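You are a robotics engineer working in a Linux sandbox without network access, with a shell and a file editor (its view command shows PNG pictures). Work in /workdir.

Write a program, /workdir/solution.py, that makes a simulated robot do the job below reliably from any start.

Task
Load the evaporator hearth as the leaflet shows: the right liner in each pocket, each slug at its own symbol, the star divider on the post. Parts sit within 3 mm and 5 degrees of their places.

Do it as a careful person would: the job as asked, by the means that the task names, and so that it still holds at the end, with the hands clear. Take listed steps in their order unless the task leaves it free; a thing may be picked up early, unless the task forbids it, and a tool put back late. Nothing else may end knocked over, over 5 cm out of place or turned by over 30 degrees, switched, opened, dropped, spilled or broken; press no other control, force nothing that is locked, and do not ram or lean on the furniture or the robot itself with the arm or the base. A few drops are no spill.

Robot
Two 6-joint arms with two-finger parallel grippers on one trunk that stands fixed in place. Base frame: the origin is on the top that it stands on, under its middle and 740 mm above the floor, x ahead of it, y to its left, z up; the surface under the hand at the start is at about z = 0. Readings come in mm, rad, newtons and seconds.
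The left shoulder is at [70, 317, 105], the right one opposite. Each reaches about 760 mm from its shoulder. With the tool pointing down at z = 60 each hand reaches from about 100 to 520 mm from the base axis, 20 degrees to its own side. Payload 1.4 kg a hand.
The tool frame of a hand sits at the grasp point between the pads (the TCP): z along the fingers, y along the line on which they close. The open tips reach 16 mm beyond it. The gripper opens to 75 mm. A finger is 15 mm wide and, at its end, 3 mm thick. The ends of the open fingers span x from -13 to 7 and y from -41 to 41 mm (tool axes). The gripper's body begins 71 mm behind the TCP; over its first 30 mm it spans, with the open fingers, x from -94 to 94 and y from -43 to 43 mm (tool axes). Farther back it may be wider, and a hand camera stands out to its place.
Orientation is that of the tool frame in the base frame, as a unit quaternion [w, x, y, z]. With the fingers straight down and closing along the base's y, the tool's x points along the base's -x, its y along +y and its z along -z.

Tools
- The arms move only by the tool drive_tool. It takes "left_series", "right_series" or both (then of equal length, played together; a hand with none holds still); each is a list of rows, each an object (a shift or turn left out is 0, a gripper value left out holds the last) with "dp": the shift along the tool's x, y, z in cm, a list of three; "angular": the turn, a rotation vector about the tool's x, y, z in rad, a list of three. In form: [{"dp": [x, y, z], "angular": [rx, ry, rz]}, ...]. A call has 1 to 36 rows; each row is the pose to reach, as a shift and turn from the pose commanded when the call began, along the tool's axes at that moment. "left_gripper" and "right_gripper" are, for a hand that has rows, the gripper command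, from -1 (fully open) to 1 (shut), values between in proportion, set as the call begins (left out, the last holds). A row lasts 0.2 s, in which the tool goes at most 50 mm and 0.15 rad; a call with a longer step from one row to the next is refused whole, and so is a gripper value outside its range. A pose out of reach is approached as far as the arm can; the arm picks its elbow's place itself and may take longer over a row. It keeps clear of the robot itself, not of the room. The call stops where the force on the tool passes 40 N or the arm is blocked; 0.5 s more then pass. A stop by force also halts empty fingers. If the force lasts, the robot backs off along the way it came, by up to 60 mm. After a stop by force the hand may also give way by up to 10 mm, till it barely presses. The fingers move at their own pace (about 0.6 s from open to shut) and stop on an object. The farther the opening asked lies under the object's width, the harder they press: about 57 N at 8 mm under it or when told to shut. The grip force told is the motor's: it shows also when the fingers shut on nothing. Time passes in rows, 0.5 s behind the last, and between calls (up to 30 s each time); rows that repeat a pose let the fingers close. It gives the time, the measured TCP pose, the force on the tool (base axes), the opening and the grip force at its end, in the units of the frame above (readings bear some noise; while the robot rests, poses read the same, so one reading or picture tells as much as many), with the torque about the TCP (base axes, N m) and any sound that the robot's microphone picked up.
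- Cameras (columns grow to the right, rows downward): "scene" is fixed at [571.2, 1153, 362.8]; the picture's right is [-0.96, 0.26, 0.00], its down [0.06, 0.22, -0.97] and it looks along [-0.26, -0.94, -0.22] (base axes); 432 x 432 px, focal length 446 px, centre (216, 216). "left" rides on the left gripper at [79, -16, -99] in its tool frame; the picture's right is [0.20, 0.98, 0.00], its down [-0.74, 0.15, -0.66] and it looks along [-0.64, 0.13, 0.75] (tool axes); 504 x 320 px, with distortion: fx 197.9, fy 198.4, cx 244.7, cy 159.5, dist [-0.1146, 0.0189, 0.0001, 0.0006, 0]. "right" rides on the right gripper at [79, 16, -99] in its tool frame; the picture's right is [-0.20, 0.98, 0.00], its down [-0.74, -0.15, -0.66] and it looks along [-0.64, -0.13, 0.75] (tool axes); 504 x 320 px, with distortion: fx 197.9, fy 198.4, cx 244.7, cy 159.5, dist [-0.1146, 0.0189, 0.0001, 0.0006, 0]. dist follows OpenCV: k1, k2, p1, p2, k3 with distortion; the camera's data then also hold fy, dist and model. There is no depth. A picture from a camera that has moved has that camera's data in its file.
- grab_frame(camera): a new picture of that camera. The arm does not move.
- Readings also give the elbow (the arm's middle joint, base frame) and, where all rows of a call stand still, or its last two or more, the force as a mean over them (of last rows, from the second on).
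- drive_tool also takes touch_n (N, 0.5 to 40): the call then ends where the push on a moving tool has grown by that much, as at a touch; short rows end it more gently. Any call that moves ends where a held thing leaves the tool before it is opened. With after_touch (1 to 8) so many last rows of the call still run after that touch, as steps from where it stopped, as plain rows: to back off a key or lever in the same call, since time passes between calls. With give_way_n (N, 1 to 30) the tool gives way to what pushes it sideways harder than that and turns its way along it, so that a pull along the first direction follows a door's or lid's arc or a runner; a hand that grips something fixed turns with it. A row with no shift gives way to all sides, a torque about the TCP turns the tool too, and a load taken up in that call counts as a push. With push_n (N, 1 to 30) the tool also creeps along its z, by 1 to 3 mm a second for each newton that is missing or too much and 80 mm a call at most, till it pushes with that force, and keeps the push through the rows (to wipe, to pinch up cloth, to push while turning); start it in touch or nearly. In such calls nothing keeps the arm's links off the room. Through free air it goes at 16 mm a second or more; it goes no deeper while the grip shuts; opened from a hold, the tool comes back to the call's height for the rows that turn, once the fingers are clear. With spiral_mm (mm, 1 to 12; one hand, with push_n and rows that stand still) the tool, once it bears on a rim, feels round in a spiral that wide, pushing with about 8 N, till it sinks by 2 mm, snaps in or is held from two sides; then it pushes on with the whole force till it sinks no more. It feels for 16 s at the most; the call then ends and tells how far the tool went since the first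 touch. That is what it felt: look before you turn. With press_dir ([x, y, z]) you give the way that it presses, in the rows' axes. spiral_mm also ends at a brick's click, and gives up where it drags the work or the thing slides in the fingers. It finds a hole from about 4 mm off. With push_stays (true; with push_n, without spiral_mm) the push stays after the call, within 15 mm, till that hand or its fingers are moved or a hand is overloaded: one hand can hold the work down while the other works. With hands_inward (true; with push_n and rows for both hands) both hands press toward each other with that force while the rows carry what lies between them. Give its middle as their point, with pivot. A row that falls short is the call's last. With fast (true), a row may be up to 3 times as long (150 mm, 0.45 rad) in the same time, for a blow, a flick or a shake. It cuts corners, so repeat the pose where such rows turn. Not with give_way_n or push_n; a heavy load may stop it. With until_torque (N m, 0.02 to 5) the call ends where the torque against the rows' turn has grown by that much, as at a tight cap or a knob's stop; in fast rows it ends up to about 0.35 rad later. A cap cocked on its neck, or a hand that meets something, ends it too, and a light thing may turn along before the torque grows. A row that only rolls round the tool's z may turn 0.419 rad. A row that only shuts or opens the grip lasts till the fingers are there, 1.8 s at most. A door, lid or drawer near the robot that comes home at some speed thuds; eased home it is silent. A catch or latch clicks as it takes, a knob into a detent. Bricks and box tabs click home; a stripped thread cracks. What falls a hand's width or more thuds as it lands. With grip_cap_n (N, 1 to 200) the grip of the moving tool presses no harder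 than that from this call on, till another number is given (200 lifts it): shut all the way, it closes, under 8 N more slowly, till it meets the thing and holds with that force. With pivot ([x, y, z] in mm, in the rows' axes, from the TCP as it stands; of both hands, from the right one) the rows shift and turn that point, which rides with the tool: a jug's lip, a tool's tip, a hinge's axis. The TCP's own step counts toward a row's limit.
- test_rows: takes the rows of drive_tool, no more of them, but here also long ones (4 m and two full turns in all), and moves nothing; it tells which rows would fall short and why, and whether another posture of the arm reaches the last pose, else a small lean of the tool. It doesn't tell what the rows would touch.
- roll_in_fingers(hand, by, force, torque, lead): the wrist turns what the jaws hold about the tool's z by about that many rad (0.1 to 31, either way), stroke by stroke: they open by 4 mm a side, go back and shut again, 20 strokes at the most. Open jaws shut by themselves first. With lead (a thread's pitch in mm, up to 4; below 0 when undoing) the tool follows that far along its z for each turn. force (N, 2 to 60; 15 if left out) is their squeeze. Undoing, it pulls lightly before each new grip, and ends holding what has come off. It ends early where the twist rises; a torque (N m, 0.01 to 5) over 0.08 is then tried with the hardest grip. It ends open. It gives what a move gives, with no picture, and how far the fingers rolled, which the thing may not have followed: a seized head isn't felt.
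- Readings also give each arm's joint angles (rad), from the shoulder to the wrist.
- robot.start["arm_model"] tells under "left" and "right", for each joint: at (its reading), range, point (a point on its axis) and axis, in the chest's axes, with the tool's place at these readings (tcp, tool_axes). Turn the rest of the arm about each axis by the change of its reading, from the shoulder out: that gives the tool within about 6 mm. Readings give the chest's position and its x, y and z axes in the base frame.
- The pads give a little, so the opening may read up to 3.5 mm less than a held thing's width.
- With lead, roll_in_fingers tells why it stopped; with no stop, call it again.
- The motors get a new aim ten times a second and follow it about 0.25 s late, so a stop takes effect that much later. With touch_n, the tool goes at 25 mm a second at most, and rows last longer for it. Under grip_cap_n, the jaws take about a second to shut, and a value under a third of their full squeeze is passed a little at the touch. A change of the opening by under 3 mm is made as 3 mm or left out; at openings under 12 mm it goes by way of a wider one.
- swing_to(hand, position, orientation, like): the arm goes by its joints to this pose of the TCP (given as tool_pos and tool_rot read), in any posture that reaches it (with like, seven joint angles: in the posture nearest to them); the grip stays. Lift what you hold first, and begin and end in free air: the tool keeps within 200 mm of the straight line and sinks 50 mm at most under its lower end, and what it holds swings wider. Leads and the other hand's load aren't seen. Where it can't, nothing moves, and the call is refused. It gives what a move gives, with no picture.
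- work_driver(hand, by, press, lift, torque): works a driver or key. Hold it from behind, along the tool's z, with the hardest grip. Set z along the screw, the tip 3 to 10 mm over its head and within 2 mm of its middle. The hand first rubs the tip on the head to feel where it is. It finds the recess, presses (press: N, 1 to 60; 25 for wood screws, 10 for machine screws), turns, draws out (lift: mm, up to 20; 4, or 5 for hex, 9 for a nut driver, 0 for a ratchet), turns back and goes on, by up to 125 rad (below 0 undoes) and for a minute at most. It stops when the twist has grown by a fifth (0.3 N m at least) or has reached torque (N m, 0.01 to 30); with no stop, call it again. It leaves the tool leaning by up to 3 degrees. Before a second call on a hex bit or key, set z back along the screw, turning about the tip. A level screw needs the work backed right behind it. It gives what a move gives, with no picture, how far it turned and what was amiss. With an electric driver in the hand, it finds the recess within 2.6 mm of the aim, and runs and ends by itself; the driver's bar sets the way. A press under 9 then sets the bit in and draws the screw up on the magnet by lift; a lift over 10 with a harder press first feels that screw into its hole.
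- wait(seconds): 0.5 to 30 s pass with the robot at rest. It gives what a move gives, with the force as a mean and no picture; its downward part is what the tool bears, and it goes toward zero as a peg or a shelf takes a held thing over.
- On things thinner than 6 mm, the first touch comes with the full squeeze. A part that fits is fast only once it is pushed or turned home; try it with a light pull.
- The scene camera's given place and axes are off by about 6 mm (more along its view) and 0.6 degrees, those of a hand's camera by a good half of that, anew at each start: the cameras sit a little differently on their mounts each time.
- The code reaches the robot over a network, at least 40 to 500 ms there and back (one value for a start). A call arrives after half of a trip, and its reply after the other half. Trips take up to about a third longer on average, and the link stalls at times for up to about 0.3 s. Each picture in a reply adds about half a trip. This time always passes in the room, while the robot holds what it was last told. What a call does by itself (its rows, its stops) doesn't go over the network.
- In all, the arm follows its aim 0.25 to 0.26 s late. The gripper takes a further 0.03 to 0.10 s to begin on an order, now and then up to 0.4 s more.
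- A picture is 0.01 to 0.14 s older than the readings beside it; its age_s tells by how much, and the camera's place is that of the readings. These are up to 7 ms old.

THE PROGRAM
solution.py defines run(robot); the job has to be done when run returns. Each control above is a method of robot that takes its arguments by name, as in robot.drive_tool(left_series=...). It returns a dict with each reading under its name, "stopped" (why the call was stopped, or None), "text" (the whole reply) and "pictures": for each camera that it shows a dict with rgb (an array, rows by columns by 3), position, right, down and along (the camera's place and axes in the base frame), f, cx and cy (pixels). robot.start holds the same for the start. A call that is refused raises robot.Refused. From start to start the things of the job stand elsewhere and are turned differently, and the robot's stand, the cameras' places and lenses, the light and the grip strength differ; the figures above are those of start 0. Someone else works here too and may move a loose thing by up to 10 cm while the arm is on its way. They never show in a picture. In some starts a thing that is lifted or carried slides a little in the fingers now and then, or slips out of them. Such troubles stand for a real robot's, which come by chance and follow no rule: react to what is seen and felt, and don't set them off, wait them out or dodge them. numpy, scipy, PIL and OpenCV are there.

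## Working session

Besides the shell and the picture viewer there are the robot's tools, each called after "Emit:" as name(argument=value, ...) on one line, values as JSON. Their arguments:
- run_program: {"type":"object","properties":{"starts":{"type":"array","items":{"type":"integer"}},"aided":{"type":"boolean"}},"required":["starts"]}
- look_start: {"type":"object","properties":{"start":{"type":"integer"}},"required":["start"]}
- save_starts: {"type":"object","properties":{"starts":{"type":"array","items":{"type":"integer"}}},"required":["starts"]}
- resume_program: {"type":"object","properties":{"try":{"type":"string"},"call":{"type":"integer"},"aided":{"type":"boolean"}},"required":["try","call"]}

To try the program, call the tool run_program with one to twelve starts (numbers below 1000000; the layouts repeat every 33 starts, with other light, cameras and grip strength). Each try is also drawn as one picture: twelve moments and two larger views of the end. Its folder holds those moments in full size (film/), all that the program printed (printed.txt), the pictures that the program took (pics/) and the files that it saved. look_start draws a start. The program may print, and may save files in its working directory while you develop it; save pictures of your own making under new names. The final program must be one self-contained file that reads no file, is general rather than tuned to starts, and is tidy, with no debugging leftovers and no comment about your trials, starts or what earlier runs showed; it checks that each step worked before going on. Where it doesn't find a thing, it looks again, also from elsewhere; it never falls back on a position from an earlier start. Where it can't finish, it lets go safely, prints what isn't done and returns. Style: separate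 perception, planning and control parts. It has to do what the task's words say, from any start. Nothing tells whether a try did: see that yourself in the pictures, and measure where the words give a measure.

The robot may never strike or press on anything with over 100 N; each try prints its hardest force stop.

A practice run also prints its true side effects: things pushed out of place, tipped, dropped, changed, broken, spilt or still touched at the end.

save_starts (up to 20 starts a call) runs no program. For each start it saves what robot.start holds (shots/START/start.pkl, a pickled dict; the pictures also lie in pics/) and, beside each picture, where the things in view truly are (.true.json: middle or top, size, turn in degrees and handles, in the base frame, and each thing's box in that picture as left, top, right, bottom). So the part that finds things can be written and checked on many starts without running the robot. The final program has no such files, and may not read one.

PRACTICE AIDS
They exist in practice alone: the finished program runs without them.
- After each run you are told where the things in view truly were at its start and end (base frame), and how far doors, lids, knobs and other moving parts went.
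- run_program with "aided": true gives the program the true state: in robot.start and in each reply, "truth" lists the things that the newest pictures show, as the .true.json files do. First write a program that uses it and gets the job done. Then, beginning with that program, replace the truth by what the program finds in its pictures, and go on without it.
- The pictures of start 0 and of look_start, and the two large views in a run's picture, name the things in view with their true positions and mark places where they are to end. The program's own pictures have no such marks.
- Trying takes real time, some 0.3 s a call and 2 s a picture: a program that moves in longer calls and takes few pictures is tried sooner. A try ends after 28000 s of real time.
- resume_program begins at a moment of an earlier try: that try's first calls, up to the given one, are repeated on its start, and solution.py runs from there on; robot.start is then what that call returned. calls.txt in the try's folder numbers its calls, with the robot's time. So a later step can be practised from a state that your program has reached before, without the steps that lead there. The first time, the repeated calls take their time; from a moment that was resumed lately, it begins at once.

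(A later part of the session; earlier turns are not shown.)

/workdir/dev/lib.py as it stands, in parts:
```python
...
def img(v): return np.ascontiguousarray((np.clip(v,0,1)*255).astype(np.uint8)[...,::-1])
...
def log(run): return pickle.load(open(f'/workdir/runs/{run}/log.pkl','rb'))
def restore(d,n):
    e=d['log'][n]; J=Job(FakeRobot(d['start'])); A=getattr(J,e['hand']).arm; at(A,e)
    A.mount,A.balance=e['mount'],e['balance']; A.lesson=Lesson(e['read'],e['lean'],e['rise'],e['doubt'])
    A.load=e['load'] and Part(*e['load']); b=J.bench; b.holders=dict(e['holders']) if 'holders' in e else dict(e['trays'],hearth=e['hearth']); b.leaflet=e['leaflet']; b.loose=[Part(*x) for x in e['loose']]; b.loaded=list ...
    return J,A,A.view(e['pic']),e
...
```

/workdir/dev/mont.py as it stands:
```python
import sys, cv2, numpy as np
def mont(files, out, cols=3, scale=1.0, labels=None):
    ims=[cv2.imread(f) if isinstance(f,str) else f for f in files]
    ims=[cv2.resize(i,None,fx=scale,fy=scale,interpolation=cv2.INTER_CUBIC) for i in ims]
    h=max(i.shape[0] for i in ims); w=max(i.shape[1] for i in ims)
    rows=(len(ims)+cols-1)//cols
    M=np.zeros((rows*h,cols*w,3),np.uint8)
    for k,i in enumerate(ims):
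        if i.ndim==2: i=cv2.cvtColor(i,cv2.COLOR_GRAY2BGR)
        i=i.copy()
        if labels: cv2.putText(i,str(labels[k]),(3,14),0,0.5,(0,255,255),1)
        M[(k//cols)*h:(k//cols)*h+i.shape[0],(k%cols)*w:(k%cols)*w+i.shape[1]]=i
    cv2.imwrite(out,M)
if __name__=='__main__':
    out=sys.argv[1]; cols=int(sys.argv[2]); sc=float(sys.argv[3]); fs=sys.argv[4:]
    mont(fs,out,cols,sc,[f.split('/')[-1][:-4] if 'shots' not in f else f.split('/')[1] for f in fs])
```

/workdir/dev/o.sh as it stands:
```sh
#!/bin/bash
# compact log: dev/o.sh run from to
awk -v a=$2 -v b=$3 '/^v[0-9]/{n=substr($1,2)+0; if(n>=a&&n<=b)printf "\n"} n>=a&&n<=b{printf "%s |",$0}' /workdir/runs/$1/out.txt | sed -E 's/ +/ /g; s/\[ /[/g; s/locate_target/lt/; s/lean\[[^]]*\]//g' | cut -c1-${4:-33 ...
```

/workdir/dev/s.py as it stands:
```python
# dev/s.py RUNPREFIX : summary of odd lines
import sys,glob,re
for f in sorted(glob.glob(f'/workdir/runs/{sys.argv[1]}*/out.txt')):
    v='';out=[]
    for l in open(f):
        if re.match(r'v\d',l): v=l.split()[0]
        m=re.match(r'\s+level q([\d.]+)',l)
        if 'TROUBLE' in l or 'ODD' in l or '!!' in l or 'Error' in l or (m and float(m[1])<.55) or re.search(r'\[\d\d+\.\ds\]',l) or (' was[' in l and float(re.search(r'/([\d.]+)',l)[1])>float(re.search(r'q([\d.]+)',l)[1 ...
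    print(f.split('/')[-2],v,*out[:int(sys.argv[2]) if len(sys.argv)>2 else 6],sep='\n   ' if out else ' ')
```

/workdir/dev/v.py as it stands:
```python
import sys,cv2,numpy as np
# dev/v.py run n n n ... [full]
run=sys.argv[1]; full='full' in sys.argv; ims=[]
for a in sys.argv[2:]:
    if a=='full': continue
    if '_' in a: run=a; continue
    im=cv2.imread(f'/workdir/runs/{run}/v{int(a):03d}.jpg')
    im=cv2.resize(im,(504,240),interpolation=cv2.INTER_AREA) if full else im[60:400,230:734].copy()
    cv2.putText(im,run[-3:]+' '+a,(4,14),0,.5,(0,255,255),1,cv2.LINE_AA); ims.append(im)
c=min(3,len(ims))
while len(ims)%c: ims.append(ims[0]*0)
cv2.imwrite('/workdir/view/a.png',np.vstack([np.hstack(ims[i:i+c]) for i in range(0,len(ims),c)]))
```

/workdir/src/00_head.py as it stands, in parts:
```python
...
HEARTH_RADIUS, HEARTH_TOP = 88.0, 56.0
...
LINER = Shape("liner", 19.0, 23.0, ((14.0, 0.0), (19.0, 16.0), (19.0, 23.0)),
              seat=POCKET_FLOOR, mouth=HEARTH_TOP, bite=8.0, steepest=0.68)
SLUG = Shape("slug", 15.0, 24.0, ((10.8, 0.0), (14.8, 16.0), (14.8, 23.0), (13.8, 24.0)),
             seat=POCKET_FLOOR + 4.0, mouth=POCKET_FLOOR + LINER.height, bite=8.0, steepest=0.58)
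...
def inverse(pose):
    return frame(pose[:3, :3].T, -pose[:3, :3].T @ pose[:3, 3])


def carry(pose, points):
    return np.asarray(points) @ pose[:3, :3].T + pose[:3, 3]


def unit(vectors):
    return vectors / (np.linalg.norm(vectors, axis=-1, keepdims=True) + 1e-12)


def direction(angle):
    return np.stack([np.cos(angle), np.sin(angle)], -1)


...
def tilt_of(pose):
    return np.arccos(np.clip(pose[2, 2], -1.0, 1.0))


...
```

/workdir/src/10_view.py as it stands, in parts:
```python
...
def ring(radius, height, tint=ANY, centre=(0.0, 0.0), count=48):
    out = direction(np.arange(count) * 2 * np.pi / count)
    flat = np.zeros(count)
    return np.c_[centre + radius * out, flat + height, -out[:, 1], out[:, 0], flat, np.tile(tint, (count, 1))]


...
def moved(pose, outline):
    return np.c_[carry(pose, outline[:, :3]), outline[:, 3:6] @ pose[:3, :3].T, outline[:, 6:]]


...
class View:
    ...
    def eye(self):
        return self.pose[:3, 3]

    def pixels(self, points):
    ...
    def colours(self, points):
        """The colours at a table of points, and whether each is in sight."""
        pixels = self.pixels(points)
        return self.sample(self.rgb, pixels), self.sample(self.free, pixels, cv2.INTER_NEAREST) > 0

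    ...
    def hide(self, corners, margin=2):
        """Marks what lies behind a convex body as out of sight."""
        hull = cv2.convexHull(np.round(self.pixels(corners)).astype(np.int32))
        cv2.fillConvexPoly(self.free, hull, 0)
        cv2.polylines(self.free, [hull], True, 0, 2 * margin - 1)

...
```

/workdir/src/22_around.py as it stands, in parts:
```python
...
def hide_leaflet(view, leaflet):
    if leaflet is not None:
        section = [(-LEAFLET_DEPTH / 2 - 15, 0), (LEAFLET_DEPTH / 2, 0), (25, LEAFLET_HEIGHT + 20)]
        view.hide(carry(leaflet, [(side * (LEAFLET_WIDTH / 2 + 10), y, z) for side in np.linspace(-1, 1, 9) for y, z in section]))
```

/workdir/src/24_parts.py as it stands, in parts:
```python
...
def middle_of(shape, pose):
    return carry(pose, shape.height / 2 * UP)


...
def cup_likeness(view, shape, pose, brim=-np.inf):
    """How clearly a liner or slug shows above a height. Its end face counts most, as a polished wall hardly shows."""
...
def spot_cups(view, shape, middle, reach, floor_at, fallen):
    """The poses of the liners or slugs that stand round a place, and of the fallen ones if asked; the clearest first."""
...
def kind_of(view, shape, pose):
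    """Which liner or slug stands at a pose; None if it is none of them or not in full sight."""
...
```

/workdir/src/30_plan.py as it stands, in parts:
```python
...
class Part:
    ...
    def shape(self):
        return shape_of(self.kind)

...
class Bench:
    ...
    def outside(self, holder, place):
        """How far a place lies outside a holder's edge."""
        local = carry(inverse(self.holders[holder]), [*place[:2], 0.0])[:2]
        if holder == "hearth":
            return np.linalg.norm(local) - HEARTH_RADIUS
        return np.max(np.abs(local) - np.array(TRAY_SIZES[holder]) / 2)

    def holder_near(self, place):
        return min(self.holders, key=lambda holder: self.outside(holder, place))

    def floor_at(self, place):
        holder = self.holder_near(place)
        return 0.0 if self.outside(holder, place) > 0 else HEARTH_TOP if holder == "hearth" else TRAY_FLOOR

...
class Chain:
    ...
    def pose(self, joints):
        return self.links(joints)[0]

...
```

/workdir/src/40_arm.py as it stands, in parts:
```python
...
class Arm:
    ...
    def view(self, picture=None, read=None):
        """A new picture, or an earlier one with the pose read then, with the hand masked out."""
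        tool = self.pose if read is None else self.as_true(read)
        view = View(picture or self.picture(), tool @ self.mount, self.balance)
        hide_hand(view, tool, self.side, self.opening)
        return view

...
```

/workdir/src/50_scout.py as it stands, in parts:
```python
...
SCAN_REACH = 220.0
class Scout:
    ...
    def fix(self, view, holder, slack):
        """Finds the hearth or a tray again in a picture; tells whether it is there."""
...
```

```bash
cd /workdir && cat src/24_parts.py
```

```text
# ======================================================================================
# Perception: liners, slugs and the divider
# ======================================================================================

LYING = 1.35  # the tilt of a liner or slug that lies on its side


@functools.cache
def body_of(shape):
    return np.vstack([ring(*section)[:, :3] for section in shape.profile])


def middle_of(shape, pose):
    return carry(pose, shape.height / 2 * UP)


def tipped(shape, middle, tilt, heading):
    """The pose of a part whose top leans toward a heading."""
    axes = turn_z(heading) @ turn([0.0, tilt, 0.0])
    return frame(axes, middle - shape.height / 2 * axes[:, 2])


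def grounded(shape, pose, floor):
    """A part's pose, raised or lowered till it touches a level floor."""
    return shifted(pose, (floor - carry(pose, body_of(shape))[:, 2].min()) * UP)


def silhouette(shape, eye):
    points = body_of(shape)
    sight = unit(shape.height / 2 * UP - eye)
    flat = (points - eye) @ np.linalg.svd(sight[None])[2][1:].T / ((points - eye) @ sight)[:, None]
    hull = points[cv2.convexHull(flat.astype(np.float32), returnPoints=False)[:, 0]]
    sides = np.roll(hull, -1, 0) - hull
    counts = np.maximum(np.linalg.norm(sides, axis=1) // 3, 1).astype(int)
    index, share = np.repeat(np.arange(len(hull)), counts), np.concatenate([np.arange(1, n + 1) / (n + 1) for n in counts])
    return np.c_[hull[index] + share[:, None] * sides[index], unit(sides[index]), np.zeros((len(index), 3))]


def cup_outline(shape, eye):
    """A liner's or a slug's edges in its own frame."""
    pieces = [silhouette(shape, eye)]
    elevation = unit(eye - shape.height / 2 * UP)[2]
    if abs(elevation) > 0.25:
        end = ring(*shape.profile[2 if elevation > 0 else 0])
        pieces.append(end[facing(end, eye) > 0])
    if elevation > 0.4 and shape is LINER:
        pieces.append(ring(LINER_BORE, shape.height))
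    return np.vstack(pieces)


def part_outline(shape, pose, eye):
    eye = carry(inverse(pose), eye)
    return moved(pose, divider_outline(eye) if shape is DIVIDER else cup_outline(shape, eye))


def cup_likeness(view, shape, pose, brim=-np.inf):
    """How clearly a liner or slug shows above a height. Its end face counts most, as a polished wall hardly shows."""
    outline = part_outline(shape, pose, view.eye)
    whole = view.clarity(outline[outline[:, 2] > brim])
    elevation = unit(view.eye - middle_of(shape, pose)) @ pose[:3, 2]
    face = view.clarity(moved(pose, ring(*shape.profile[2 if elevation > 0 else 0])))
    return max(whole, (whole + face) / 2) if abs(elevation) > 0.4 else whole


def fix_cup(view, shape, pose, slack):
    """The likeness and the pose of a liner or slug that rests near a given pose."""
    for reach in (slack, 0.0):
        outline = part_outline(shape, pose, view.eye)
        pose = shifted(pose, view.search(outline, grid(reach, 1.0))[0])
    spin = 1e-5 + 0.2 * np.sin(tilt_of(pose))
    pose = view.fit(outline, frame(np.eye(3), middle_of(shape, pose)), [3, 3, 1e-3, 1e-5, 1e-5, spin], (2, 1.5, 1.5)).motion @ pose
    return cup_likeness(view, shape, pose), pose


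def fix_fallen(view, shape, place, floor):
    """The likeness and the pose of a liner or slug that lies on its side or on its top near a place."""
    poses = [grounded(shape, tipped(shape, place, LYING, heading), floor) for heading in np.arange(18) * np.pi / 9]
    rough = [(*view.search(part_outline(shape, pose, view.eye), grid(14, 2.0)), pose) for pose in poses]
    fits = [fix_cup(view, shape, shifted(pose, shift), 2.0) for shift, _, pose in sorted(rough, key=lambda found: -found[1])[:4]]
    fits.append(fix_cup(view, shape, grounded(shape, tipped(shape, place, np.pi, 0.0), floor), 14.0))
    likeness, pose = best_of(fits)
    return likeness - 0.05, pose


def spot_cups(view, shape, middle, reach, floor_at, fallen):
    """The poses of the liners or slugs that stand round a place, and of the fallen ones if asked; the clearest first."""
    chart = Chart(view, middle, floor_at(middle) + shape.height, reach + 25, 1.5)
    scores = chart.match(ring(shape.radius, 0.0, count=96)) * (np.linalg.norm(chart.places[..., :2] - middle, axis=2) < reach)
    peaks = (scores == cv2.dilate(scores, np.ones((15, 15)))) & (scores > 0.33)
    fits = []
    for place in chart.places[peaks][np.argsort(-scores[peaks])[:24]]:
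        fits.append(fix_cup(view, shape, standing(place, 0.0, floor_at(place)), 8.0))
        if fallen and all(likeness < 0.6 or apart(pose, standing(place)) > 1.8 * shape.radius for likeness, pose in fits):
            fits.append(fix_fallen(view, shape, place + 10 * unit(place - view.eye), floor_at(place)))
    found = []
    for likeness, pose in sorted(fits, key=lambda fit: -fit[0]):
        distances = [np.linalg.norm(middle_of(shape, pose) - middle_of(shape, other)) for other in found]
        if likeness > (0.35 if upright(pose) else 0.26) and min(distances, default=np.inf) > 1.7 * shape.radius:
            found.append(pose)
    return found


def stamp_likeness(view, top, symbol):
    """How much the dark print on a slug's top looks like a symbol, whichever way it is turned."""
    best = -1.0
    for yaw in np.arange(36) * np.pi / 18:
        colours, _, places = view.plan(top @ standing((0, 0), yaw), (11.0, 7.5), TEXT_STEP)
        ink = 1 - colours.mean(2)
        ink[np.linalg.norm(places - top[:3, 3], axis=2) > 11] = np.percentile(ink, 25)
        sign = lettering(symbol, (18.5, 11.5), (ink.shape[0] - 6, ink.shape[1] - 6))
        best = max(best, cv2.matchTemplate(ink, sign, cv2.TM_CCOEFF_NORMED).max())
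    return best


def kind_of(view, shape, pose):
    """Which liner or slug stands at a pose; None if it is none of them or not in full sight."""
    top = pose @ standing((0, 0), 0.0, shape.height)
    radii = (17.3, 11.5) if shape is LINER else (11.5, 4.0)
    (outer, inner), seen = view.colours(np.array([carry(top, ring(radius, 0.0)[:, :3]) for radius in radii]))
    if seen.mean(1).min() < 0.4 or tilt_of(pose) > 1:
        return None
    face, inner = np.median(outer[seen[0]], axis=0), inner[seen[1]]
    if shape is LINER:
        if warmth(face) > 0.25:
            return None
        if face.mean() < 0.42:
            return "graphite"
        return "alumina" if np.median(warmth(inner)) > warmth(face) + 0.012 else "molybdenum"
    if warmth(face) > 0.08:
        return "Au" if face[1] - face[2] > 0.58 * (face[0] - face[2]) else "Cu"
    if seen.mean() < 0.95:
        return None
    if np.percentile(inner.mean(1), 85) > 1.25 * face.mean():
        return "Ge" if face.mean() < 0.22 else "Ti"
    if face.mean() < 0.3:
        return None
    return "Al" if stamp_likeness(view, top, "Al") > stamp_likeness(view, top, "SiO2") + 0.12 else "SiO2"


def blade_tops():
    half = BLADE_THICKNESS / 2
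    corners = np.c_[[[HUB_RADIUS + 3, -half], [BLADE_REACH, -half], [BLADE_REACH, half], [HUB_RADIUS + 3, half]], [BLADE_HEIGHT] * 4]
    top = np.vstack([stroke(start, end, count, BRIGHT) for start, end, count in zip(corners, corners[1:], (12, 3, 12))])
    return np.vstack([moved(standing((0, 0), index * SIXTH), top) for index in range(6)])


def divider_outline(eye):
    """The divider's edges in its own frame: the bright tops of blades and knob, and the blades' dark ends."""
    pieces = [blade_tops(), ring(KNOB_RADIUS, DIVIDER.height, BRIGHT, count=24)]
    for x, y in direction(np.arange(6) * SIXTH):
        side = np.dot(unit(eye[:2] - BLADE_REACH * np.array([x, y])), (-y, x))
        ends = [(BLADE_REACH * x, BLADE_REACH * y, z) for z in (0.0, BLADE_HEIGHT)]
        if abs(side) > 0.4:
            pieces.append(stroke(*ends[::-int(np.sign(side))], 5, -BRIGHT))
    return unhidden(np.vstack(pieces), eye, [(0.0, 0.0, DIVIDER.radius, DIVIDER.height)])


def spot_divider(view, middle, reach, floor, away=()):
    """The score and the pose of the best six-pointed star in a picture, away from some places (x, y, radius)."""
    chart = Chart(view, middle, floor + BLADE_HEIGHT, reach, 2.5)
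    bonus = -sum(np.linalg.norm(chart.places[..., :2] - (x, y), axis=2) < radius for x, y, radius in away)
    score, rough = chart.best(blade_tops(), np.arange(15) * SIXTH / 15, bonus)
    rough = shifted(rough, floor * UP)
    outline = divider_outline(carry(inverse(rough), view.eye))
    sight = np.r_[unit(rough[:2, 3] - view.eye[:2]), 0.0]
    shifts = grid(24, 2.0, sight, 0.3 * np.cross(UP, sight))
    turned = [rough @ standing((0, 0), yaw) for yaw in np.linspace(-0.07, 0.07, 5)]
    (shift, _), pose = max(((view.search(moved(pose, outline), shifts), pose) for pose in turned), key=lambda found: found[0][1])
    return score, shifted(pose, shift)


def fix_divider(arm, view, pose, slack):
    """The exact pose of the divider within slack of a given pose; None if it isn't there."""
    floor = pose[2, 3]
    if slack > 10:
        rough = spot_divider(view, pose[:2, 3], slack, floor)[1]
        pose = rough @ standing((0, 0), SIXTH * np.round(yaw_of(inverse(rough) @ pose) / SIXTH))
    outline = moved(standing((0, 0), 0.0, floor), divider_outline(carry(inverse(pose), view.eye)))
    pose = level(arm, view, shifted(pose, -floor * UP), outline, min(slack, 12.0))
    return None if pose is None else shifted(pose, floor * UP)


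def fix_held(view, shape, tool, pose):
    """The pose of a part between the fingers, where it may have slid or swung; None if it isn't seen."""
    def pivot(pose):
        return frame(tool[:3, :3], carry(pose, (shape.height - shape.bite / 2) * UP))

    def match(swing, slides):
        swung = pivot(gripped) @ frame(turn([0, swing, 0]), 0) @ inverse(pivot(gripped)) @ gripped
        shift, score = view.search(part_outline(shape, swung, view.eye), np.outer(slides, UP))
        return score - 0.15 * abs(swing), shifted(swung, shift)

    gripped = pose
    score, _ = match(0.0, [-0.5, 0.0, 0.5])
    fix_held.s = [score]
    for margin, swings in ((0.04, [0.0]), (0.1, np.arange(-0.48, 0.49, 0.06))):
        other = best_of(match(swing, np.arange(-9, 5, 0.25)) for swing in swings)
        fix_held.s.append(other[0])
        if other[0] > score + margin:
            score, pose = other
    if shape is DIVIDER:
        pose = view.fit(part_outline(shape, pose, view.eye), pivot(pose), [1, 1, 1, 0.02, 0.04, 0.03]).motion @ pose
    return pose if score > 0.25 else None


def seating(view, kind, seat):
    """How well a part shows at exactly the pose of its seat (0.9 at best)."""
    shape = shape_of(kind)
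    outline = moved(seat, ring(15.2, 23.0)) if shape is SLUG else part_outline(shape, seat, view.eye)
    outline = outline[outline[:, 2] > (HEARTH_TOP + 2 if shape is LINER else SLUG.mouth)]
    if shape is LINER:
        mouth = ring(POCKET_RADIUS, HEARTH_TOP, centre=seat[:2, 3])
        outline = np.vstack([outline, mouth[facing(mouth, view.eye) > 0]])
    fit = view.fit(outline, seat, [0.2, 0.2, 0.01, 1e-5, 1e-5, 0.01], (3, 2, 1.5, 1.5))
    score = (fit.quality + view.search(moved(fit.motion, outline), grid(1.0, 0.5))[1]) / 2
    return score / 2 if shape is SLUG and kind_of(view, shape, seat) != kind else score


def is_seated(views, kind, seat):
    scores = sorted(seating(view, kind, seat) for view in views)
    P("    seating", kind, np.round(scores, 2).tolist())
    return scores[-1] > 0.66 or (len(scores) > 1 and scores[-2] > 0.6)


def find_astray(views, kind, seats):
    """From several views in the hearth's frame: the pose of a liner or slug in one of some seats, cocked or on top."""
    shape = shape_of(kind)
    poses = [*seats, *spot_cups(views[-1], shape, np.zeros(2), HEARTH_RADIUS, lambda _: shape.mouth, True)]
    for seat, tilt, heading in itertools.product(seats, (0.35, 0.52, 0.65), np.arange(20) * np.pi / 10):
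        poses.append(tipped(shape, middle_of(shape, seat) + (12 if shape is LINER else 18) * tilt * UP, tilt, heading))
    fits = [(np.median([cup_likeness(view, shape, pose, shape.mouth) for view in views]), pose) for pose in poses]
    for likeness, pose in sorted(fits, key=lambda fit: -fit[0])[:60]:
        if likeness > 0.25 and (tilt_of(pose) > 1 or any(kind_of(view, shape, pose) == kind for view in views)):
            P("    astray", round(likeness, 2), middle_of(shape, pose), round(tilt_of(pose), 2))
            return pose
    return None


def hide_part(view, shape, pose):
    view.hide(carry(pose, body_of(shape)), 3)
    if shape is DIVIDER:
        blade = list(itertools.product((0, BLADE_REACH), (-1.5, 1.5), (0, BLADE_HEIGHT)))
        for index in range(6):
            view.hide(carry(pose @ standing((0, 0), index * SIXTH), blade), 3)
```

```bash
cd /workdir && dev/o.sh 023_start136 70 77 400; python3 dev/v.py 023_start136 70 71 74 75 76 77; python3 - <<'E'
exec(open('/workdir/dev/lib.py').read())
d=log('023_start136')
for n in (70,75,76,77,83,84): print(n,[ {k:x[k] for k in x if k not in('box','name')} for x in d['log'][n]['truth'] if x['name'].startswith('alumini')])
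E
```

```text
v70 t406 scan/look_at [352.1 179.4 191.9] tilt 18 roll 0 open 75.0 F [0.5 0.6 0.5] | level q0.75 s0.81 d[3.1 2.7]  rise 1.7 | stock [('SiO2', 174, 64), ('Cu', 231, 130)] ODD |
v71 t406 look_for/inspect [352.1 179.4 192.1] tilt 17 roll 0 open 75.0 F [0.5 0.6 0.5] | level q0.76 s0.81 d[-0.1 -0. ]  rise 1.7 | seating Al [0.27] |
v72 t411 inspect/look_at [390.5 185.9 130.6] tilt 6 roll -33 open 75.0 F [-5.8 2.1 -2.7] | level q0.77 s0.75 d[-0.7 0.1]  rise 0.9 | seating Al [0.25, 0.27] |
v73 t416 inspect/look_at [391.2 210.8 132.2] tilt 6 roll 31 open 75.0 F [7.2 -1.7 1.7] | level q0.81 s0.73 d[-2.3 1.1]  rise 1.3 | seating Al [0.25, 0.25, 0.27] |
v74 t420 inspect/look_at [390.1 200. 129.8] tilt 5 roll -1 open 75.0 F [-6.2 2.4 -2.4] | level q0.81 s0.74 d[0.6 -2. ]  rise 1.4 | seating Al [0.25, 0.25, 0.25, 0.27] | astray 0.43 [-26. -45. 57.] 0.0 |
v75 t428 pick/locate [417.8 212.8 126.2] tilt 12 roll 0 open 40.0 F [4.1 -0.6 0.6] | level q0.78 s0.56 d[0.5 2.8]  rise 1.4 |
v76 t431 pick/locate [417.7 215.9 101.7] tilt 12 roll 0 open 40.0 F [6.6 -1.6 2.7] | level q0.78 s0.57 d[-0.3 0.5]  rise 1.1 | TROUBLE the fingers closed to 0 mm on the Al |
v77 t445 scan/look_at [371. 192.9 193.3] tilt 18 roll 40 open 74.8 F [1.6 -0.6 -1.2] | level q0.78 s0.71 d[0. -1.8]  rise 2.3 | stock [('SiO2', 174, 64), ('Cu', 231, 130)] ODD |

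70 [{'centre': [172.0, 13.0, 14.0], 'size': [30.0, 30.0, 24.0], 'yaw': 52.0, 'tilt': 79, 'foot_top_z': [-6.0, 34.0]}]
75 [{'centre': [172.0, 13.0, 14.0], 'size': [30.0, 30.0, 24.0], 'yaw': 52.0, 'tilt': 79, 'foot_top_z': [-6.0, 34.0]}]
76 [{'centre': [172.0, 13.0, 14.0], 'size': [30.0, 30.0, 24.0], 'yaw': 52.0, 'tilt': 79, 'foot_top_z': [-6.0, 34.0]}]
77 [{'centre': [172.0, 13.0, 14.0], 'size': [30.0, 30.0, 24.0], 'yaw': 52.0, 'tilt': 79, 'foot_top_z': [-6.0, 34.0]}]
83 [{'centre': [172.0, 13.0, 14.0], 'size': [30.0, 30.0, 24.0], 'yaw': 52.0, 'tilt': 79, 'foot_top_z': [-6.0, 34.0]}]
84 [{'centre': [172.0, 13.0, 14.0], 'size': [30.0, 30.0, 24.0], 'yaw': 52.0, 'tilt': 79, 'foot_top_z': [-6.0, 34.0]}]
```

View /workdir/view/a.png

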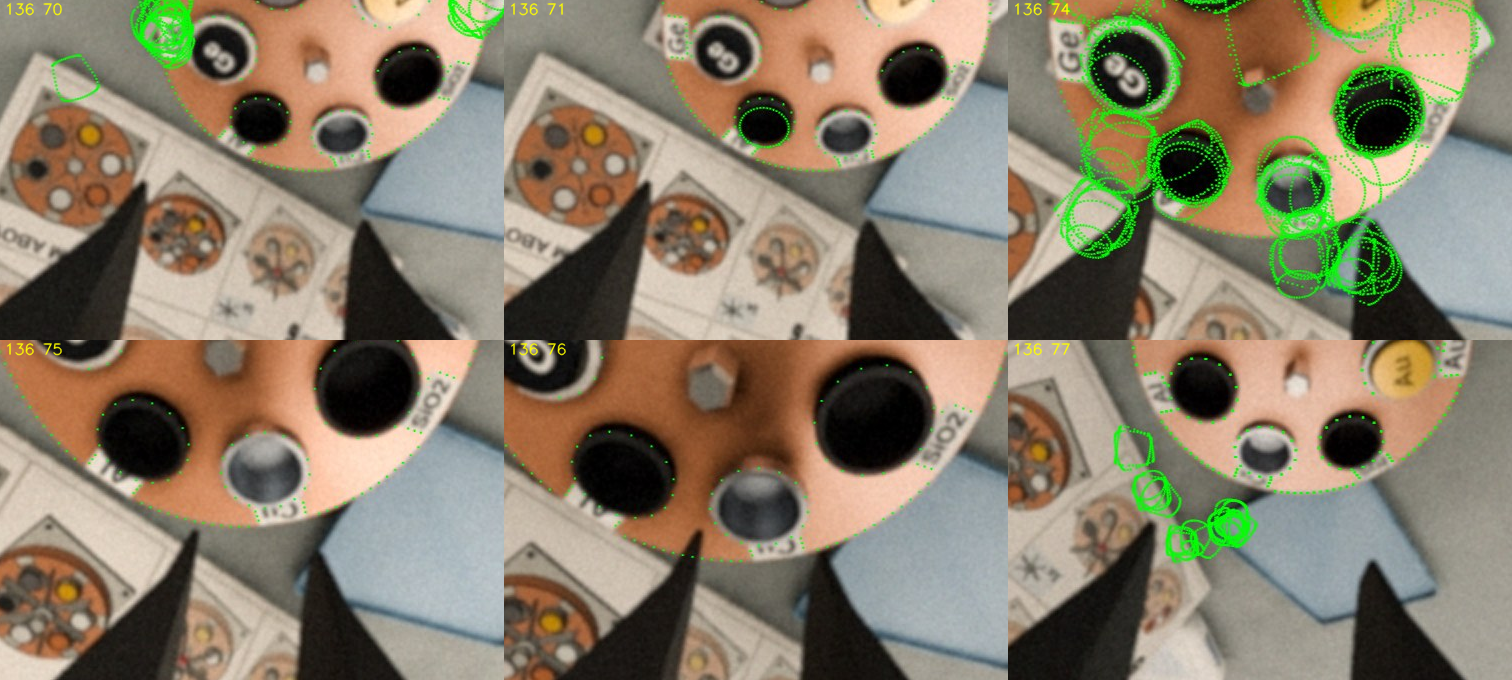

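```bash
cd /workdir && python3 dev/s.py 023_start139 22 | cut -c1-230; python3 dev/s.py 023_start142 22 | cut -c1-200; cat src/22_around.py | sed -n 1,200p | grep -n "def hide" -A8; grep -n "def hide_hearth" -A6 src/*.py
```

```text
023_start139
   v83
   v2 TROUBLE the graphite isn't where it was
   v2 TROUBLE the left arm can't reach along a straight line
   v2 TROUBLE the left arm can't reach along a straight line
   v2 TROUBLE the left arm can't reach along a straight line
   v20 !! FAULT drop graphite [494.9 306.3 119.3]
   v20 TROUBLE dropped
   v55 !! FAULT cock Ge [ 2.9 -10.4 0. ]
   v66 !! FAULT drop Au [324.1 194.9 115.7]
   v66 TROUBLE dropped
   v67 stock [('Al', 91, 64), ('SiO2', 173, 34), ('Cu', 202, 117), ('slug', 271, 194, 'FALLEN')] ODD
   v67 TROUBLE neither hand can take the slug
   v68 stock [('Al', 98, 62), ('SiO2', 180, 33), ('Cu', 209, 115), ('slug', 351, 90, 'FALLEN'), ('slug', 239, -147, 'FALLEN'), ('slug', 332, 168, 'FALLEN'), ('slug', 352, -43, 'FALLEN')] ODD
   v68 TROUBLE neither hand can take the slug
   v68 TROUBLE neither hand can take the slug
   v73 TROUBLE neither hand can take the slug
   v74 stock [('Al', 94, 64), ('SiO2', 185, 37), ('Cu', 206, 117), ('slug', 121, 9, 'FALLEN'), ('slug', -64, -20, 'FALLEN'), ('slug', 347, -38, 'FALLEN')] ODD
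   v79 TROUBLE neither hand can take the slug
   v79 TROUBLE neither hand can take the slug
   v80 stock [('Al', 94, 63), ('SiO2', 185, 36), ('Cu', 206, 116), ('Ti', 133, 4), ('slug', -54, -38, 'FALLEN')] ODD
   v80 TROUBLE neither hand can take the slug
   v81 stock [('Al', 94, 63), ('SiO2', 185, 36), ('Cu', 206, 116)] ODD
   v82 stock [('Al', 94, 63), ('SiO2', 185, 36), ('Cu', 206, 116)] ODD
023_start142
   v112
   v49 !! FAULT drop Ge [288.6 149.4 118. ]
   v49 TROUBLE dropped
   v50 stock [('Al', 91, 141), ('SiO2', 177, 126), ('Cu', 191, 212), ('Ti', 140, 176), ('Au', 127, 89)] ODD
   v56 TROUBLE the fingers closed to 0 mm on the Ge
   v58 TROUBLE the Ge stands otherwise than thought
   v63 fix_held q0.51/0.64/0.64 top[ 1. -0.4 7.5] was[-1.8 -0.2 11.4] rot[-0. 0. 0.]
   v76 !! FAULT cock Ti [7.9 8.4 0. ]
   v112 TROUBLE there is no room to put the divider down
   v112 TROUBLE there is no room to put the divider down
   v112 TROUBLE there is no room to put the divider down
   v112 TROUBLE there is no room to put the divider down
   v112 TROUBLE there is no room to put the divider down
   v112 TROUBLE there is no room to put the divider down
   v112 TROUBLE there is no room to put the divider down
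   v112 TROUBLE there is no room to put the divider down
   v112 TROUBLE there is no room to put the divider down
   v112 TROUBLE there is no room to put the divider down
   v112 TROUBLE there is no room to put the divider down
   v112 TROUBLE there is no room to put the divider down
   v112 TROUBLE there is no room to put the divider down
79:def hide_leaflet(view, leaflet):
80-    if leaflet is not None:
81-        section = [(-LEAFLET_DEPTH / 2 - 15, 0), (LEAFLET_DEPTH / 2, 0), (25, LEAFLET_HEIGHT + 20)]
82-        view.hide(carry(leaflet, [(side * (LEAFLET_WIDTH / 2 + 10), y, z) for side in np.linspace(-1, 1, 9) for y, z in section]))
83-
84-
src/20_hearth.py:35:def hide_hearth(view, hearth):
src/20_hearth.py-36-    view.hide(moved(hearth, ring(HEARTH_RADIUS + 3, HEARTH_TOP))[:, :3])
src/20_hearth.py-37-
src/20_hearth.py-38-
src/20_hearth.py-39-TEXT_WIDTHS = {"Au": 1.82, "Ti": 1.13, "Ge": 1.8, "Al": 1.3, "Cu": 1.8, "SiO2": 2.92}  # in heights of a capital
src/20_hearth.py-40-TEXT_STEP = 0.5
src/20_hearth.py-41-
```

```bash
cd /workdir && dev/o.sh 023_start139 1 3 500; dev/o.sh 023_start139 69 73 260 | tail -2; python3 dev/v.py 023_start139 2 67 68 73 74 80; cat src/20_hearth.py | sed -n 1,37p
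```

```text
v1 t44 scan/look_at [481.2 430.2 190.4] tilt 17 roll 0 open 75.1 F [-7.8 -1.8 -4. ] | level q0.71 s0.71 d[9.4 -11.6]  rise -5.6 | stock [('alumina', 468, 408), ('graphite', 516, 357), ('graphite', 569, 505), ('graphite', 617, 454), ('molybdenum', 567, 406), ('molybdenum', 519, 456)] |
v2 t49 pick/locate [517.3 359.3 74.2] tilt 6 roll 0 open 58.1 F [-4.7 -0.3 0.3] | level q0.81 s0.78 d[3.1 -5.6]  rise -2.9 | cup [0.13] [10. -7.6] 0.0 | TROUBLE the graphite isn't where it was | TROUBLE the left arm can't reach along a straight line | TROUBLE the left arm can't reach along a straight line | TROUBLE the left arm can't reach along a straight line |
v3 t59 scan/look_at [475.9 315.9 190.8] tilt 17 roll 39 open 75.1 F [5.6 0.7 2.3] | level q0.73 s1.00 d[-0.2 0.6]  rise -8.8 | stock [('graphite', 521, 381), ('graphite', 571, 500), ('graphite', 620, 449), ('molybdenum', 519, 450), ('alumina', 469, 402), ('molybdenum', 567, 399)] |

v73 t511 place/locate_seat [172.2 51.6 72.8] tilt -46 roll 91 open 28.1 F [-1.1 -1.5 1.7] | fix_held q0.18/0.18/0.22 None | level q0.83 s0.58 d[-0.9 -1.6]  rise 2.8 | release slug [3.8 1.4 1.9] 1.0 | plan_grasp None | plan_grasp None | plan_grasp None | plan_g

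# ======================================================================================
# Perception: the hearth
# ======================================================================================


def hearth_outline(loaded=(), eye=None):
    """The hearth's edges in its own frame, less those that what is loaded hides from the eye."""
    rim = ring(HEARTH_RADIUS, HEARTH_TOP, count=120)
    pieces = [rim[np.abs(wrap(np.arctan2(rim[:, 1], rim[:, 0]), SIXTH)) > 0.18]]
    drums = [(0.0, 0.0, POST_RADIUS, POST_TOP)]
    half = LABEL_WIDTH / 2
    corners = np.c_[[[LABEL_OUTER, half], [LABEL_INNER, half], [LABEL_INNER, -half], [LABEL_OUTER, -half]], [HEARTH_TOP] * 4]
    label = np.vstack([stroke(start, end, count, BLUISH) for start, end, count in zip(corners, corners[1:], (3, 6, 3))])
    for index, symbol in enumerate(SYMBOLS):
        place = pocket_place(symbol)
        shapes = [shape_of(kind) for kind, pocket in loaded if pocket == symbol]
        drums += [(*place, shape.radius, shape.seat + shape.height) for shape in shapes]
        pieces.append(moved(standing((0, 0), index * SIXTH), label))
        pieces.append(ring(LINER.radius, LINER.seat + LINER.height, ANY, place, 16) if shapes
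                      else ring(POCKET_RADIUS, HEARTH_TOP, -BRIGHT, place, 28))
    return np.vstack(pieces) if eye is None else unhidden(np.vstack(pieces), eye, drums)


def spot_hearth(view, middle, reach):
    """The score and the rough pose of the best copper disc with six pockets in a picture."""
    chart = Chart(view, middle, HEARTH_TOP, reach, 4.0)
    copper = chart.cover(np.clip(warmth(chart.colours) / 0.05 - 1, 0, 1), disc(70, 4.0))
    return chart.best(hearth_outline(), np.arange(8) * SIXTH / 8, copper - 1)


def fix_hearth(arm, view, hearth, loaded, slack):
    return level(arm, view, hearth, hearth_outline(loaded, carry(inverse(hearth), view.eye)), slack)


def hide_hearth(view, hearth):
    view.hide(moved(hearth, ring(HEARTH_RADIUS + 3, HEARTH_TOP))[:, :3])
```

View /workdir/view/a.png

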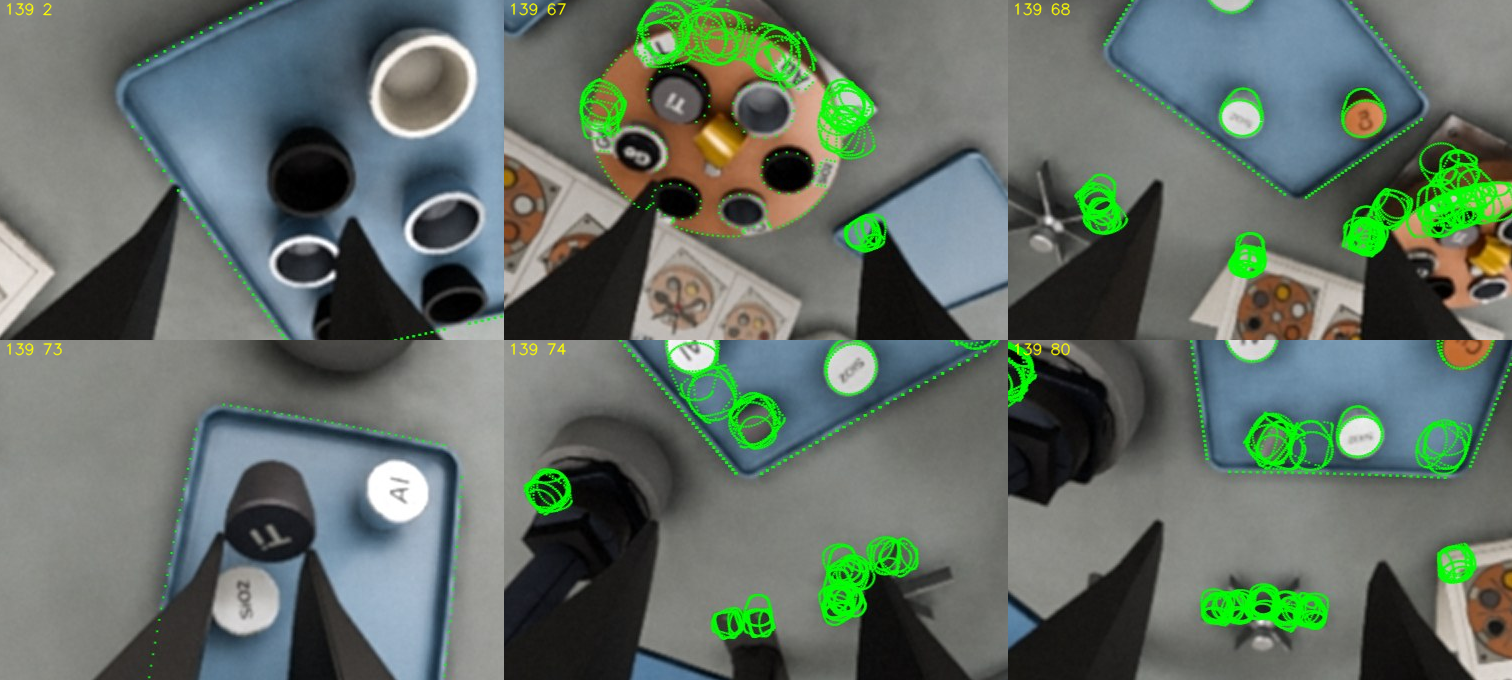

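```bash
cd /workdir && cat src/10_view.py | sed -n 1,150p; cat dev/t3.py
```

```text
# ======================================================================================
# Perception: outlines and their fit to a picture
# ======================================================================================
# An outline has one row for each point on an edge: its place, the edge's direction (the thing
# lies to the left, seen from the camera) and the tint that the thing has more of than its ground.

ANY = np.zeros(3)
BRIGHT = np.full(3, 0.58)
BLUISH = np.array([-1.4, 0.0, 1.4])


def ring(radius, height, tint=ANY, centre=(0.0, 0.0), count=48):
    out = direction(np.arange(count) * 2 * np.pi / count)
    flat = np.zeros(count)
    return np.c_[centre + radius * out, flat + height, -out[:, 1], out[:, 0], flat, np.tile(tint, (count, 1))]


def stroke(start, end, count, tint=ANY):
    start, end = np.asarray(start, float), np.asarray(end, float)
    share = (np.arange(count)[:, None] + 1) / (count + 1)
    return np.c_[start + share * (end - start), np.tile(np.r_[unit(end - start), tint], (count, 1))]


def moved(pose, outline):
    return np.c_[carry(pose, outline[:, :3]), outline[:, 3:6] @ pose[:3, :3].T, outline[:, 6:]]


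def facing(outline, eye):
    """For level edges: the sine of the angle at which the wall under each point shows to the eye."""
    return np.sum(np.cross(outline[:, 3:6], UP) * unit(eye - outline[:, :3]), axis=1)


@dataclass
class Fit:
    motion: np.ndarray  # takes the outline to where the picture shows it
    quality: float  # share of the visible points that lie on a clear edge
    seen: float  # share of the points that are visible
    spread: np.ndarray  # standard deviations of shift and turn


class View:
    """A picture and the pose of the camera that took it."""

    def __init__(self, picture, pose, balance=1.0):
        self.pose = pose
        self.rgb = (np.asarray(picture["rgb"]) * balance / 255).astype(np.float32)
        self.focal = np.array([picture["f"], picture.get("fy", picture["f"])])
        self.middle = np.array([picture["cx"], picture["cy"]])
        self.distortion = np.array(picture.get("dist", np.zeros(5)), float)
        smooth = cv2.GaussianBlur(self.rgb, (0, 0), 0.6)
        self.slopes = [cv2.Scharr(smooth, -1, *order, scale=1 / 32) for order in ((1, 0), (0, 1))]
        self.free = np.zeros(self.rgb.shape[:2], np.uint8)
        self.free[2:-2, 2:-2] = 1

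    @property
    def eye(self):
        return self.pose[:3, 3]

    def pixels(self, points):
        local = (np.asarray(points) - self.eye) @ self.pose[:3, :3]
        depth = np.maximum(local[..., 2], 0.3 * np.linalg.norm(local, axis=-1))
        x, y = local[..., 0] / depth, local[..., 1] / depth
        k1, k2, p1, p2, _ = self.distortion
        r2 = x * x + y * y
        gain = 1 + k1 * r2 + k2 * r2 * r2
        bent = np.stack([x * gain + 2 * p1 * x * y + p2 * (r2 + 2 * x * x),
                         y * gain + p1 * (r2 + 2 * y * y) + 2 * p2 * x * y], -1)
        return bent * self.focal + self.middle

    @staticmethod
    def sample(image, pixels, mode=cv2.INTER_LINEAR):
        return cv2.remap(image, pixels.astype(np.float32), None, mode)

    def colours(self, points):
        """The colours at a table of points, and whether each is in sight."""
        pixels = self.pixels(points)
        return self.sample(self.rgb, pixels), self.sample(self.free, pixels, cv2.INTER_NEAREST) > 0

    def plan(self, pose, reach, step):
        """The picture redrawn on the x-y plane of a pose: colours, visibility and places."""
        x, y = (np.arange(-r, r + step / 2, step) for r in np.broadcast_to(reach, 2))
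        places = carry(pose, np.dstack([*np.meshgrid(x, y), np.zeros((len(y), len(x)))]))
        return (*self.colours(places), places)

    def hide(self, corners, margin=2):
        """Marks what lies behind a convex body as out of sight."""
        hull = cv2.convexHull(np.round(self.pixels(corners)).astype(np.int32))
        cv2.fillConvexPoly(self.free, hull, 0)
        cv2.polylines(self.free, [hull], True, 0, 2 * margin - 1)

    def trace(self, outline):
        """Where an outline's points show, and their outward normals in the picture."""
        at = self.pixels(outline[:, :3])
        along = unit(self.pixels(outline[:, :3] + 0.1 * outline[:, 3:6]) - at)
        return at, np.c_[-along[:, 1], along[:, 0]]

    def strength(self, pixels, normal, tint):
        """How steeply the colour changes across each edge, at several pixels for each."""
        slope = sum(self.sample(image, pixels, cv2.INTER_CUBIC) * normal[:, axis, None, None]
                    for axis, image in enumerate(self.slopes))
        signed = np.maximum(-np.einsum("nkc,nc->nk", slope, tint), 0.0)
        return np.where(tint.any(1)[:, None], signed, np.linalg.norm(slope, axis=2))

    def search(self, outline, shifts):
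        """The shift that lays an outline best on the picture's edges, and its score."""
        _, normal = self.trace(outline)
        pixels = self.pixels(outline[:, None, :3] + shifts)
        across = self.strength(pixels, normal, outline[:, 6:]) ** 2
        along = self.strength(pixels, normal[:, ::-1] * [1, -1], 0 * outline[:, 6:]) ** 2
        free = self.sample(self.free, pixels, cv2.INTER_NEAREST)
        score = (free * across / (across + 4 * along + 0.03 ** 2)).sum(0) / (free.sum(0) + 0.1 * len(outline))
        best = np.argmax(score - 0.002 * np.linalg.norm(shifts, axis=1))
        return shifts[best], score[best]

    def clarity(self, outline):
        """How well sharp edges, not soft shadows, run along an outline on all of its sides (0.8 at best)."""
        at, normal = self.trace(outline)
        pixels = at[:, None] + normal[:, None] * np.array([0, -0.6, 0.6, -2.5, 2.5])[:, None]
        on, beside = np.split(self.strength(pixels, normal, outline[:, 6:]), [3], axis=1)
        along = self.strength(at[:, None], normal[:, ::-1] * [1, -1], 0 * outline[:, 6:])[:, 0]
        sharp = np.maximum(on.max(1) - beside.min(1), 0) ** 2
        score = sharp / (sharp + 8 * along ** 2 + 0.5 * beside.max(1) ** 2 + 0.012 ** 2)
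        free = self.sample(self.free, at[:, None], cv2.INTER_NEAREST)[:, 0]
        sides = np.maximum(direction(np.arange(8) * np.pi / 4) @ normal.T - 0.75, 0) * free
        return np.mean(np.sqrt(sides @ score / (sides.sum(1) + 0.1))) ** 2

    def edges(self, at, normal, tint, reach):
        """For each point: how far off the nearest clear edge is, its weight, and whether it is in sight."""
        steps = np.arange(-reach - 0.5, reach + 0.51, 0.5)
        pixels = at[:, None] + normal[:, None] * steps[:, None]
        strength = self.strength(pixels, normal, tint)
        free = self.sample(self.free, pixels, cv2.INTER_NEAREST) > 0
        before, here, after = strength[:, :-2], strength[:, 1:-1], strength[:, 2:]
        peak = (here >= before) & (here > after) & (here > 0.01) & free[:, 1:-1]
        best = np.argmax(peak * here * np.exp(-(steps[1:-1] / reach) ** 2), axis=1)
        before, here, after, peak = (a[np.arange(len(at)), best] for a in (before, here, after, peak))
        offset = steps[best + 1] + peak * 0.25 * (after - before) / (np.abs(2 * here - before - after) + 1e-9)
        seen = free[:, len(steps) // 2]
        return offset, seen * peak * here ** 2 / (here ** 2 + 0.03 ** 2), seen

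    def fit(self, outline, pivot, spread, reaches=(3, 2, 1.5, 1.5), shift=(0.0, 0.0, 0.0)):
        """Moves an outline onto the edges, from a first shift on; spread says how freely, in the pivot's axes."""
        local = moved(inverse(pivot), outline)
        prior = np.diag(1 / np.square(spread))
        step = np.r_[shift, 0.0, 0.0, 0.0]
        for reach in reaches:
            pose = pivot @ frame(turn(step[3:]), step[:3])
            placed = moved(pose, local)
            at, normal = self.trace(placed)
            offset, weight, seen = self.edges(at, normal, local[:, 6:], reach)
exec(open('/workdir/dev/lib.py').read())
P=lambda *a:None
def one(run):
    d=log(run); out=[]; k=0
    for n,e in enumerate(d['log']):
        if e['tag']=='run/load' and len(e['loaded'])==13:
            J,A,v,_=restore(d,n); b=J.bench; J.left.fix(v,'hearth',6.); s=b.pose_of(final_seat('divider','post'))
            out.append(('star','seat',0,[seating(v,'divider',s),seating(v,'divider',shifted(s,-3*UP)),seating(v,'divider',shifted(s,8*UP)),seating(v,'divider',s@standing((0,0),.1)),level.fit.quality]))
        if e['tag']!='pick/locate': k=0; continue
        J,A,v,_=restore(d,n); b=J.bench; H=getattr(J,e['hand'])
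        part=min(b.loose,key=lambda p:apart(p.pose,A.pose)); k+=1
        if part.shape is DIVIDER: continue
        sl=20. if k==1 else 6.
        H.fix(v,b.holder_near(part.place),sl)
        l,p=fix_cup(v,part.shape,part.pose,sl/2)
        # an empty spot
        free=[q for q in part.place+45*direction(np.arange(8)*np.pi/4) if min(np.linalg.norm(q-o.place) for o in b.loose)>35]
        f=max([fix_cup(v,part.shape,standing(q,0,4.),sl/2)[0] for q in free] or [0])
        out.append((part.kind,'',k,[l,f,fix_fallen(v,part.shape,middle_of(part.shape,p),4.)[0]-l if k==1 else 0]))
    return out
import multiprocessing as mp
cv2.setNumThreads(1)
with mp.Pool(2) as p: R=sum(p.map(one,[x.split('/')[-2] for x in sorted(glob.glob('/workdir/runs/01[67]*/log.pkl'))],1),[])
for key in sorted({x[:3] for x in R}):
    X=np.array([x[3] for x in R if x[:3]==key],float)
    print(*key,len(X),*np.percentile(X,[0,50,100],axis=0).T)
```

```bash
cd /workdir && ls runs | cut -d_ -f1 | uniq -c | tr '\n' ' '; cat > dev/t5.py <<'E'
exec(open('/workdir/dev/lib.py').read())
def hide_all(view,b):
    H=b.hearth
    view.hide(np.vstack([moved(H,ring(HEARTH_RADIUS+3,HEARTH_TOP))[:,:3],carry(H,list(itertools.product((-100,100),(-100,100),(0,12))))]))
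    hide_leaflet(view,b.leaflet)
def stands_out(view,shape,pose):
    m=middle_of(shape,pose); ax=np.linalg.svd(unit(m-view.eye)[None])[2][1:]
    inner=np.vstack([r*direction(np.arange(16)*np.pi/8) for r in np.array([.2,.45,.7])*shape.radius])@ax+m
    outer=(shape.radius+9)*direction(np.arange(96)*np.pi/48)@ax+m
    (ci,),(si,)=view.colours(inner[None]); (co,),(so,)=view.colours(outer[None])
    if si.sum()<5 or so.sum()<5: return 0,0,0
    dist=np.sort(np.linalg.norm(ci[si][:,None]-co[so][None],axis=2),axis=1)
    return np.percentile(dist[:,0],75),np.percentile(dist[:,min(4,so.sum()-1)],60),si.mean()
def one(run):
    d=log(run); out=[]
    for n,e in enumerate(d['log']):
        if not e['tag'].startswith('scan') or 'holders' not in e or not e['truth'] or len(e['loaded'])>=12: continue
        J,A,v,_=restore(d,n); b=J.bench; H=getattr(J,e['hand']); shape=LINER if len(e['loaded'])<6 else SLUG
        s=v.pose[:3,:3]@(inverse(A.mount)[:3,:3]@unit(np.array([-0.27,0.05,0.96]))); place=(v.eye+s*(20-v.eye[2])/s[2])[:2]
        holder=b.holder_near(place)
        if b.outside(holder,place)<100: H.fix(v,holder,35.)
        hide_all(v,b)
        T=[x for x in e['truth'] if x['name'].endswith(shape.name)]
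        ps=spot_cups(v,shape,place,SCAN_REACH,lambda s:min(b.floor_at(s),4.),True)
        for p in ps:
            m=middle_of(shape,p); t=min(T,key=lambda x:np.linalg.norm(x['centre'][:2]-m[:2]),default=None)
            ok=t is not None and np.linalg.norm(t['centre'][:2]-m[:2])<22 and t['centre'][2]<40
            px=v.pixels(m).astype(int); crop=cv2.getRectSubPix(img(v.rgb),(60,60),(float(px[0]),float(px[1])))
            out.append(dict(run=run,n=n,shape=shape.name,ok=ok,ttilt=t.get('tilt',0) if ok else -1,name=t['name'] if ok else '',tilt=tilt_of(p),l=cup_likeness(v,shape,p),so=stands_out(v,shape,p),kind=kind_of(v,shape,p),m=m,crop=crop))
        for t in T:
            if t.get('tilt',0)>30 and t['centre'][2]<40 and np.linalg.norm(t['centre'][:2]-place)<200 and v.colours(np.array([[t['centre']]]))[1].all() and not any(np.linalg.norm(t['centre'][:2]-middle_of(shape,p)[:2])<22 for p in ps): print('missed',run,n,t['name'],t['centre'])
    return out
import multiprocessing as mp
cv2.setNumThreads(1)
with mp.Pool(2) as p: R=sum(p.map(one,[x.split('/')[-2] for x in sorted(glob.glob('/workdir/runs/0[12]*/log.pkl')) if x.split('/')[-2]>'018'],1),[])
pickle.dump(R,open('/workdir/dev/t5.pkl','wb')); print(len(R))
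E
OMP_NUM_THREADS=1 timeout 560 python3 dev/t5.py
```

```text
      1 003       1 004       1 005       1 006       3 007       1 008       1 009      10 010       1 011       4 012       4 013       1 014       1 015       4 016       7 017       2 018       2 019       2 020       6 021       6 022       6 023 missed 023_start139 80 titanium slug [141.0, 25.0, 18.0]
506
```

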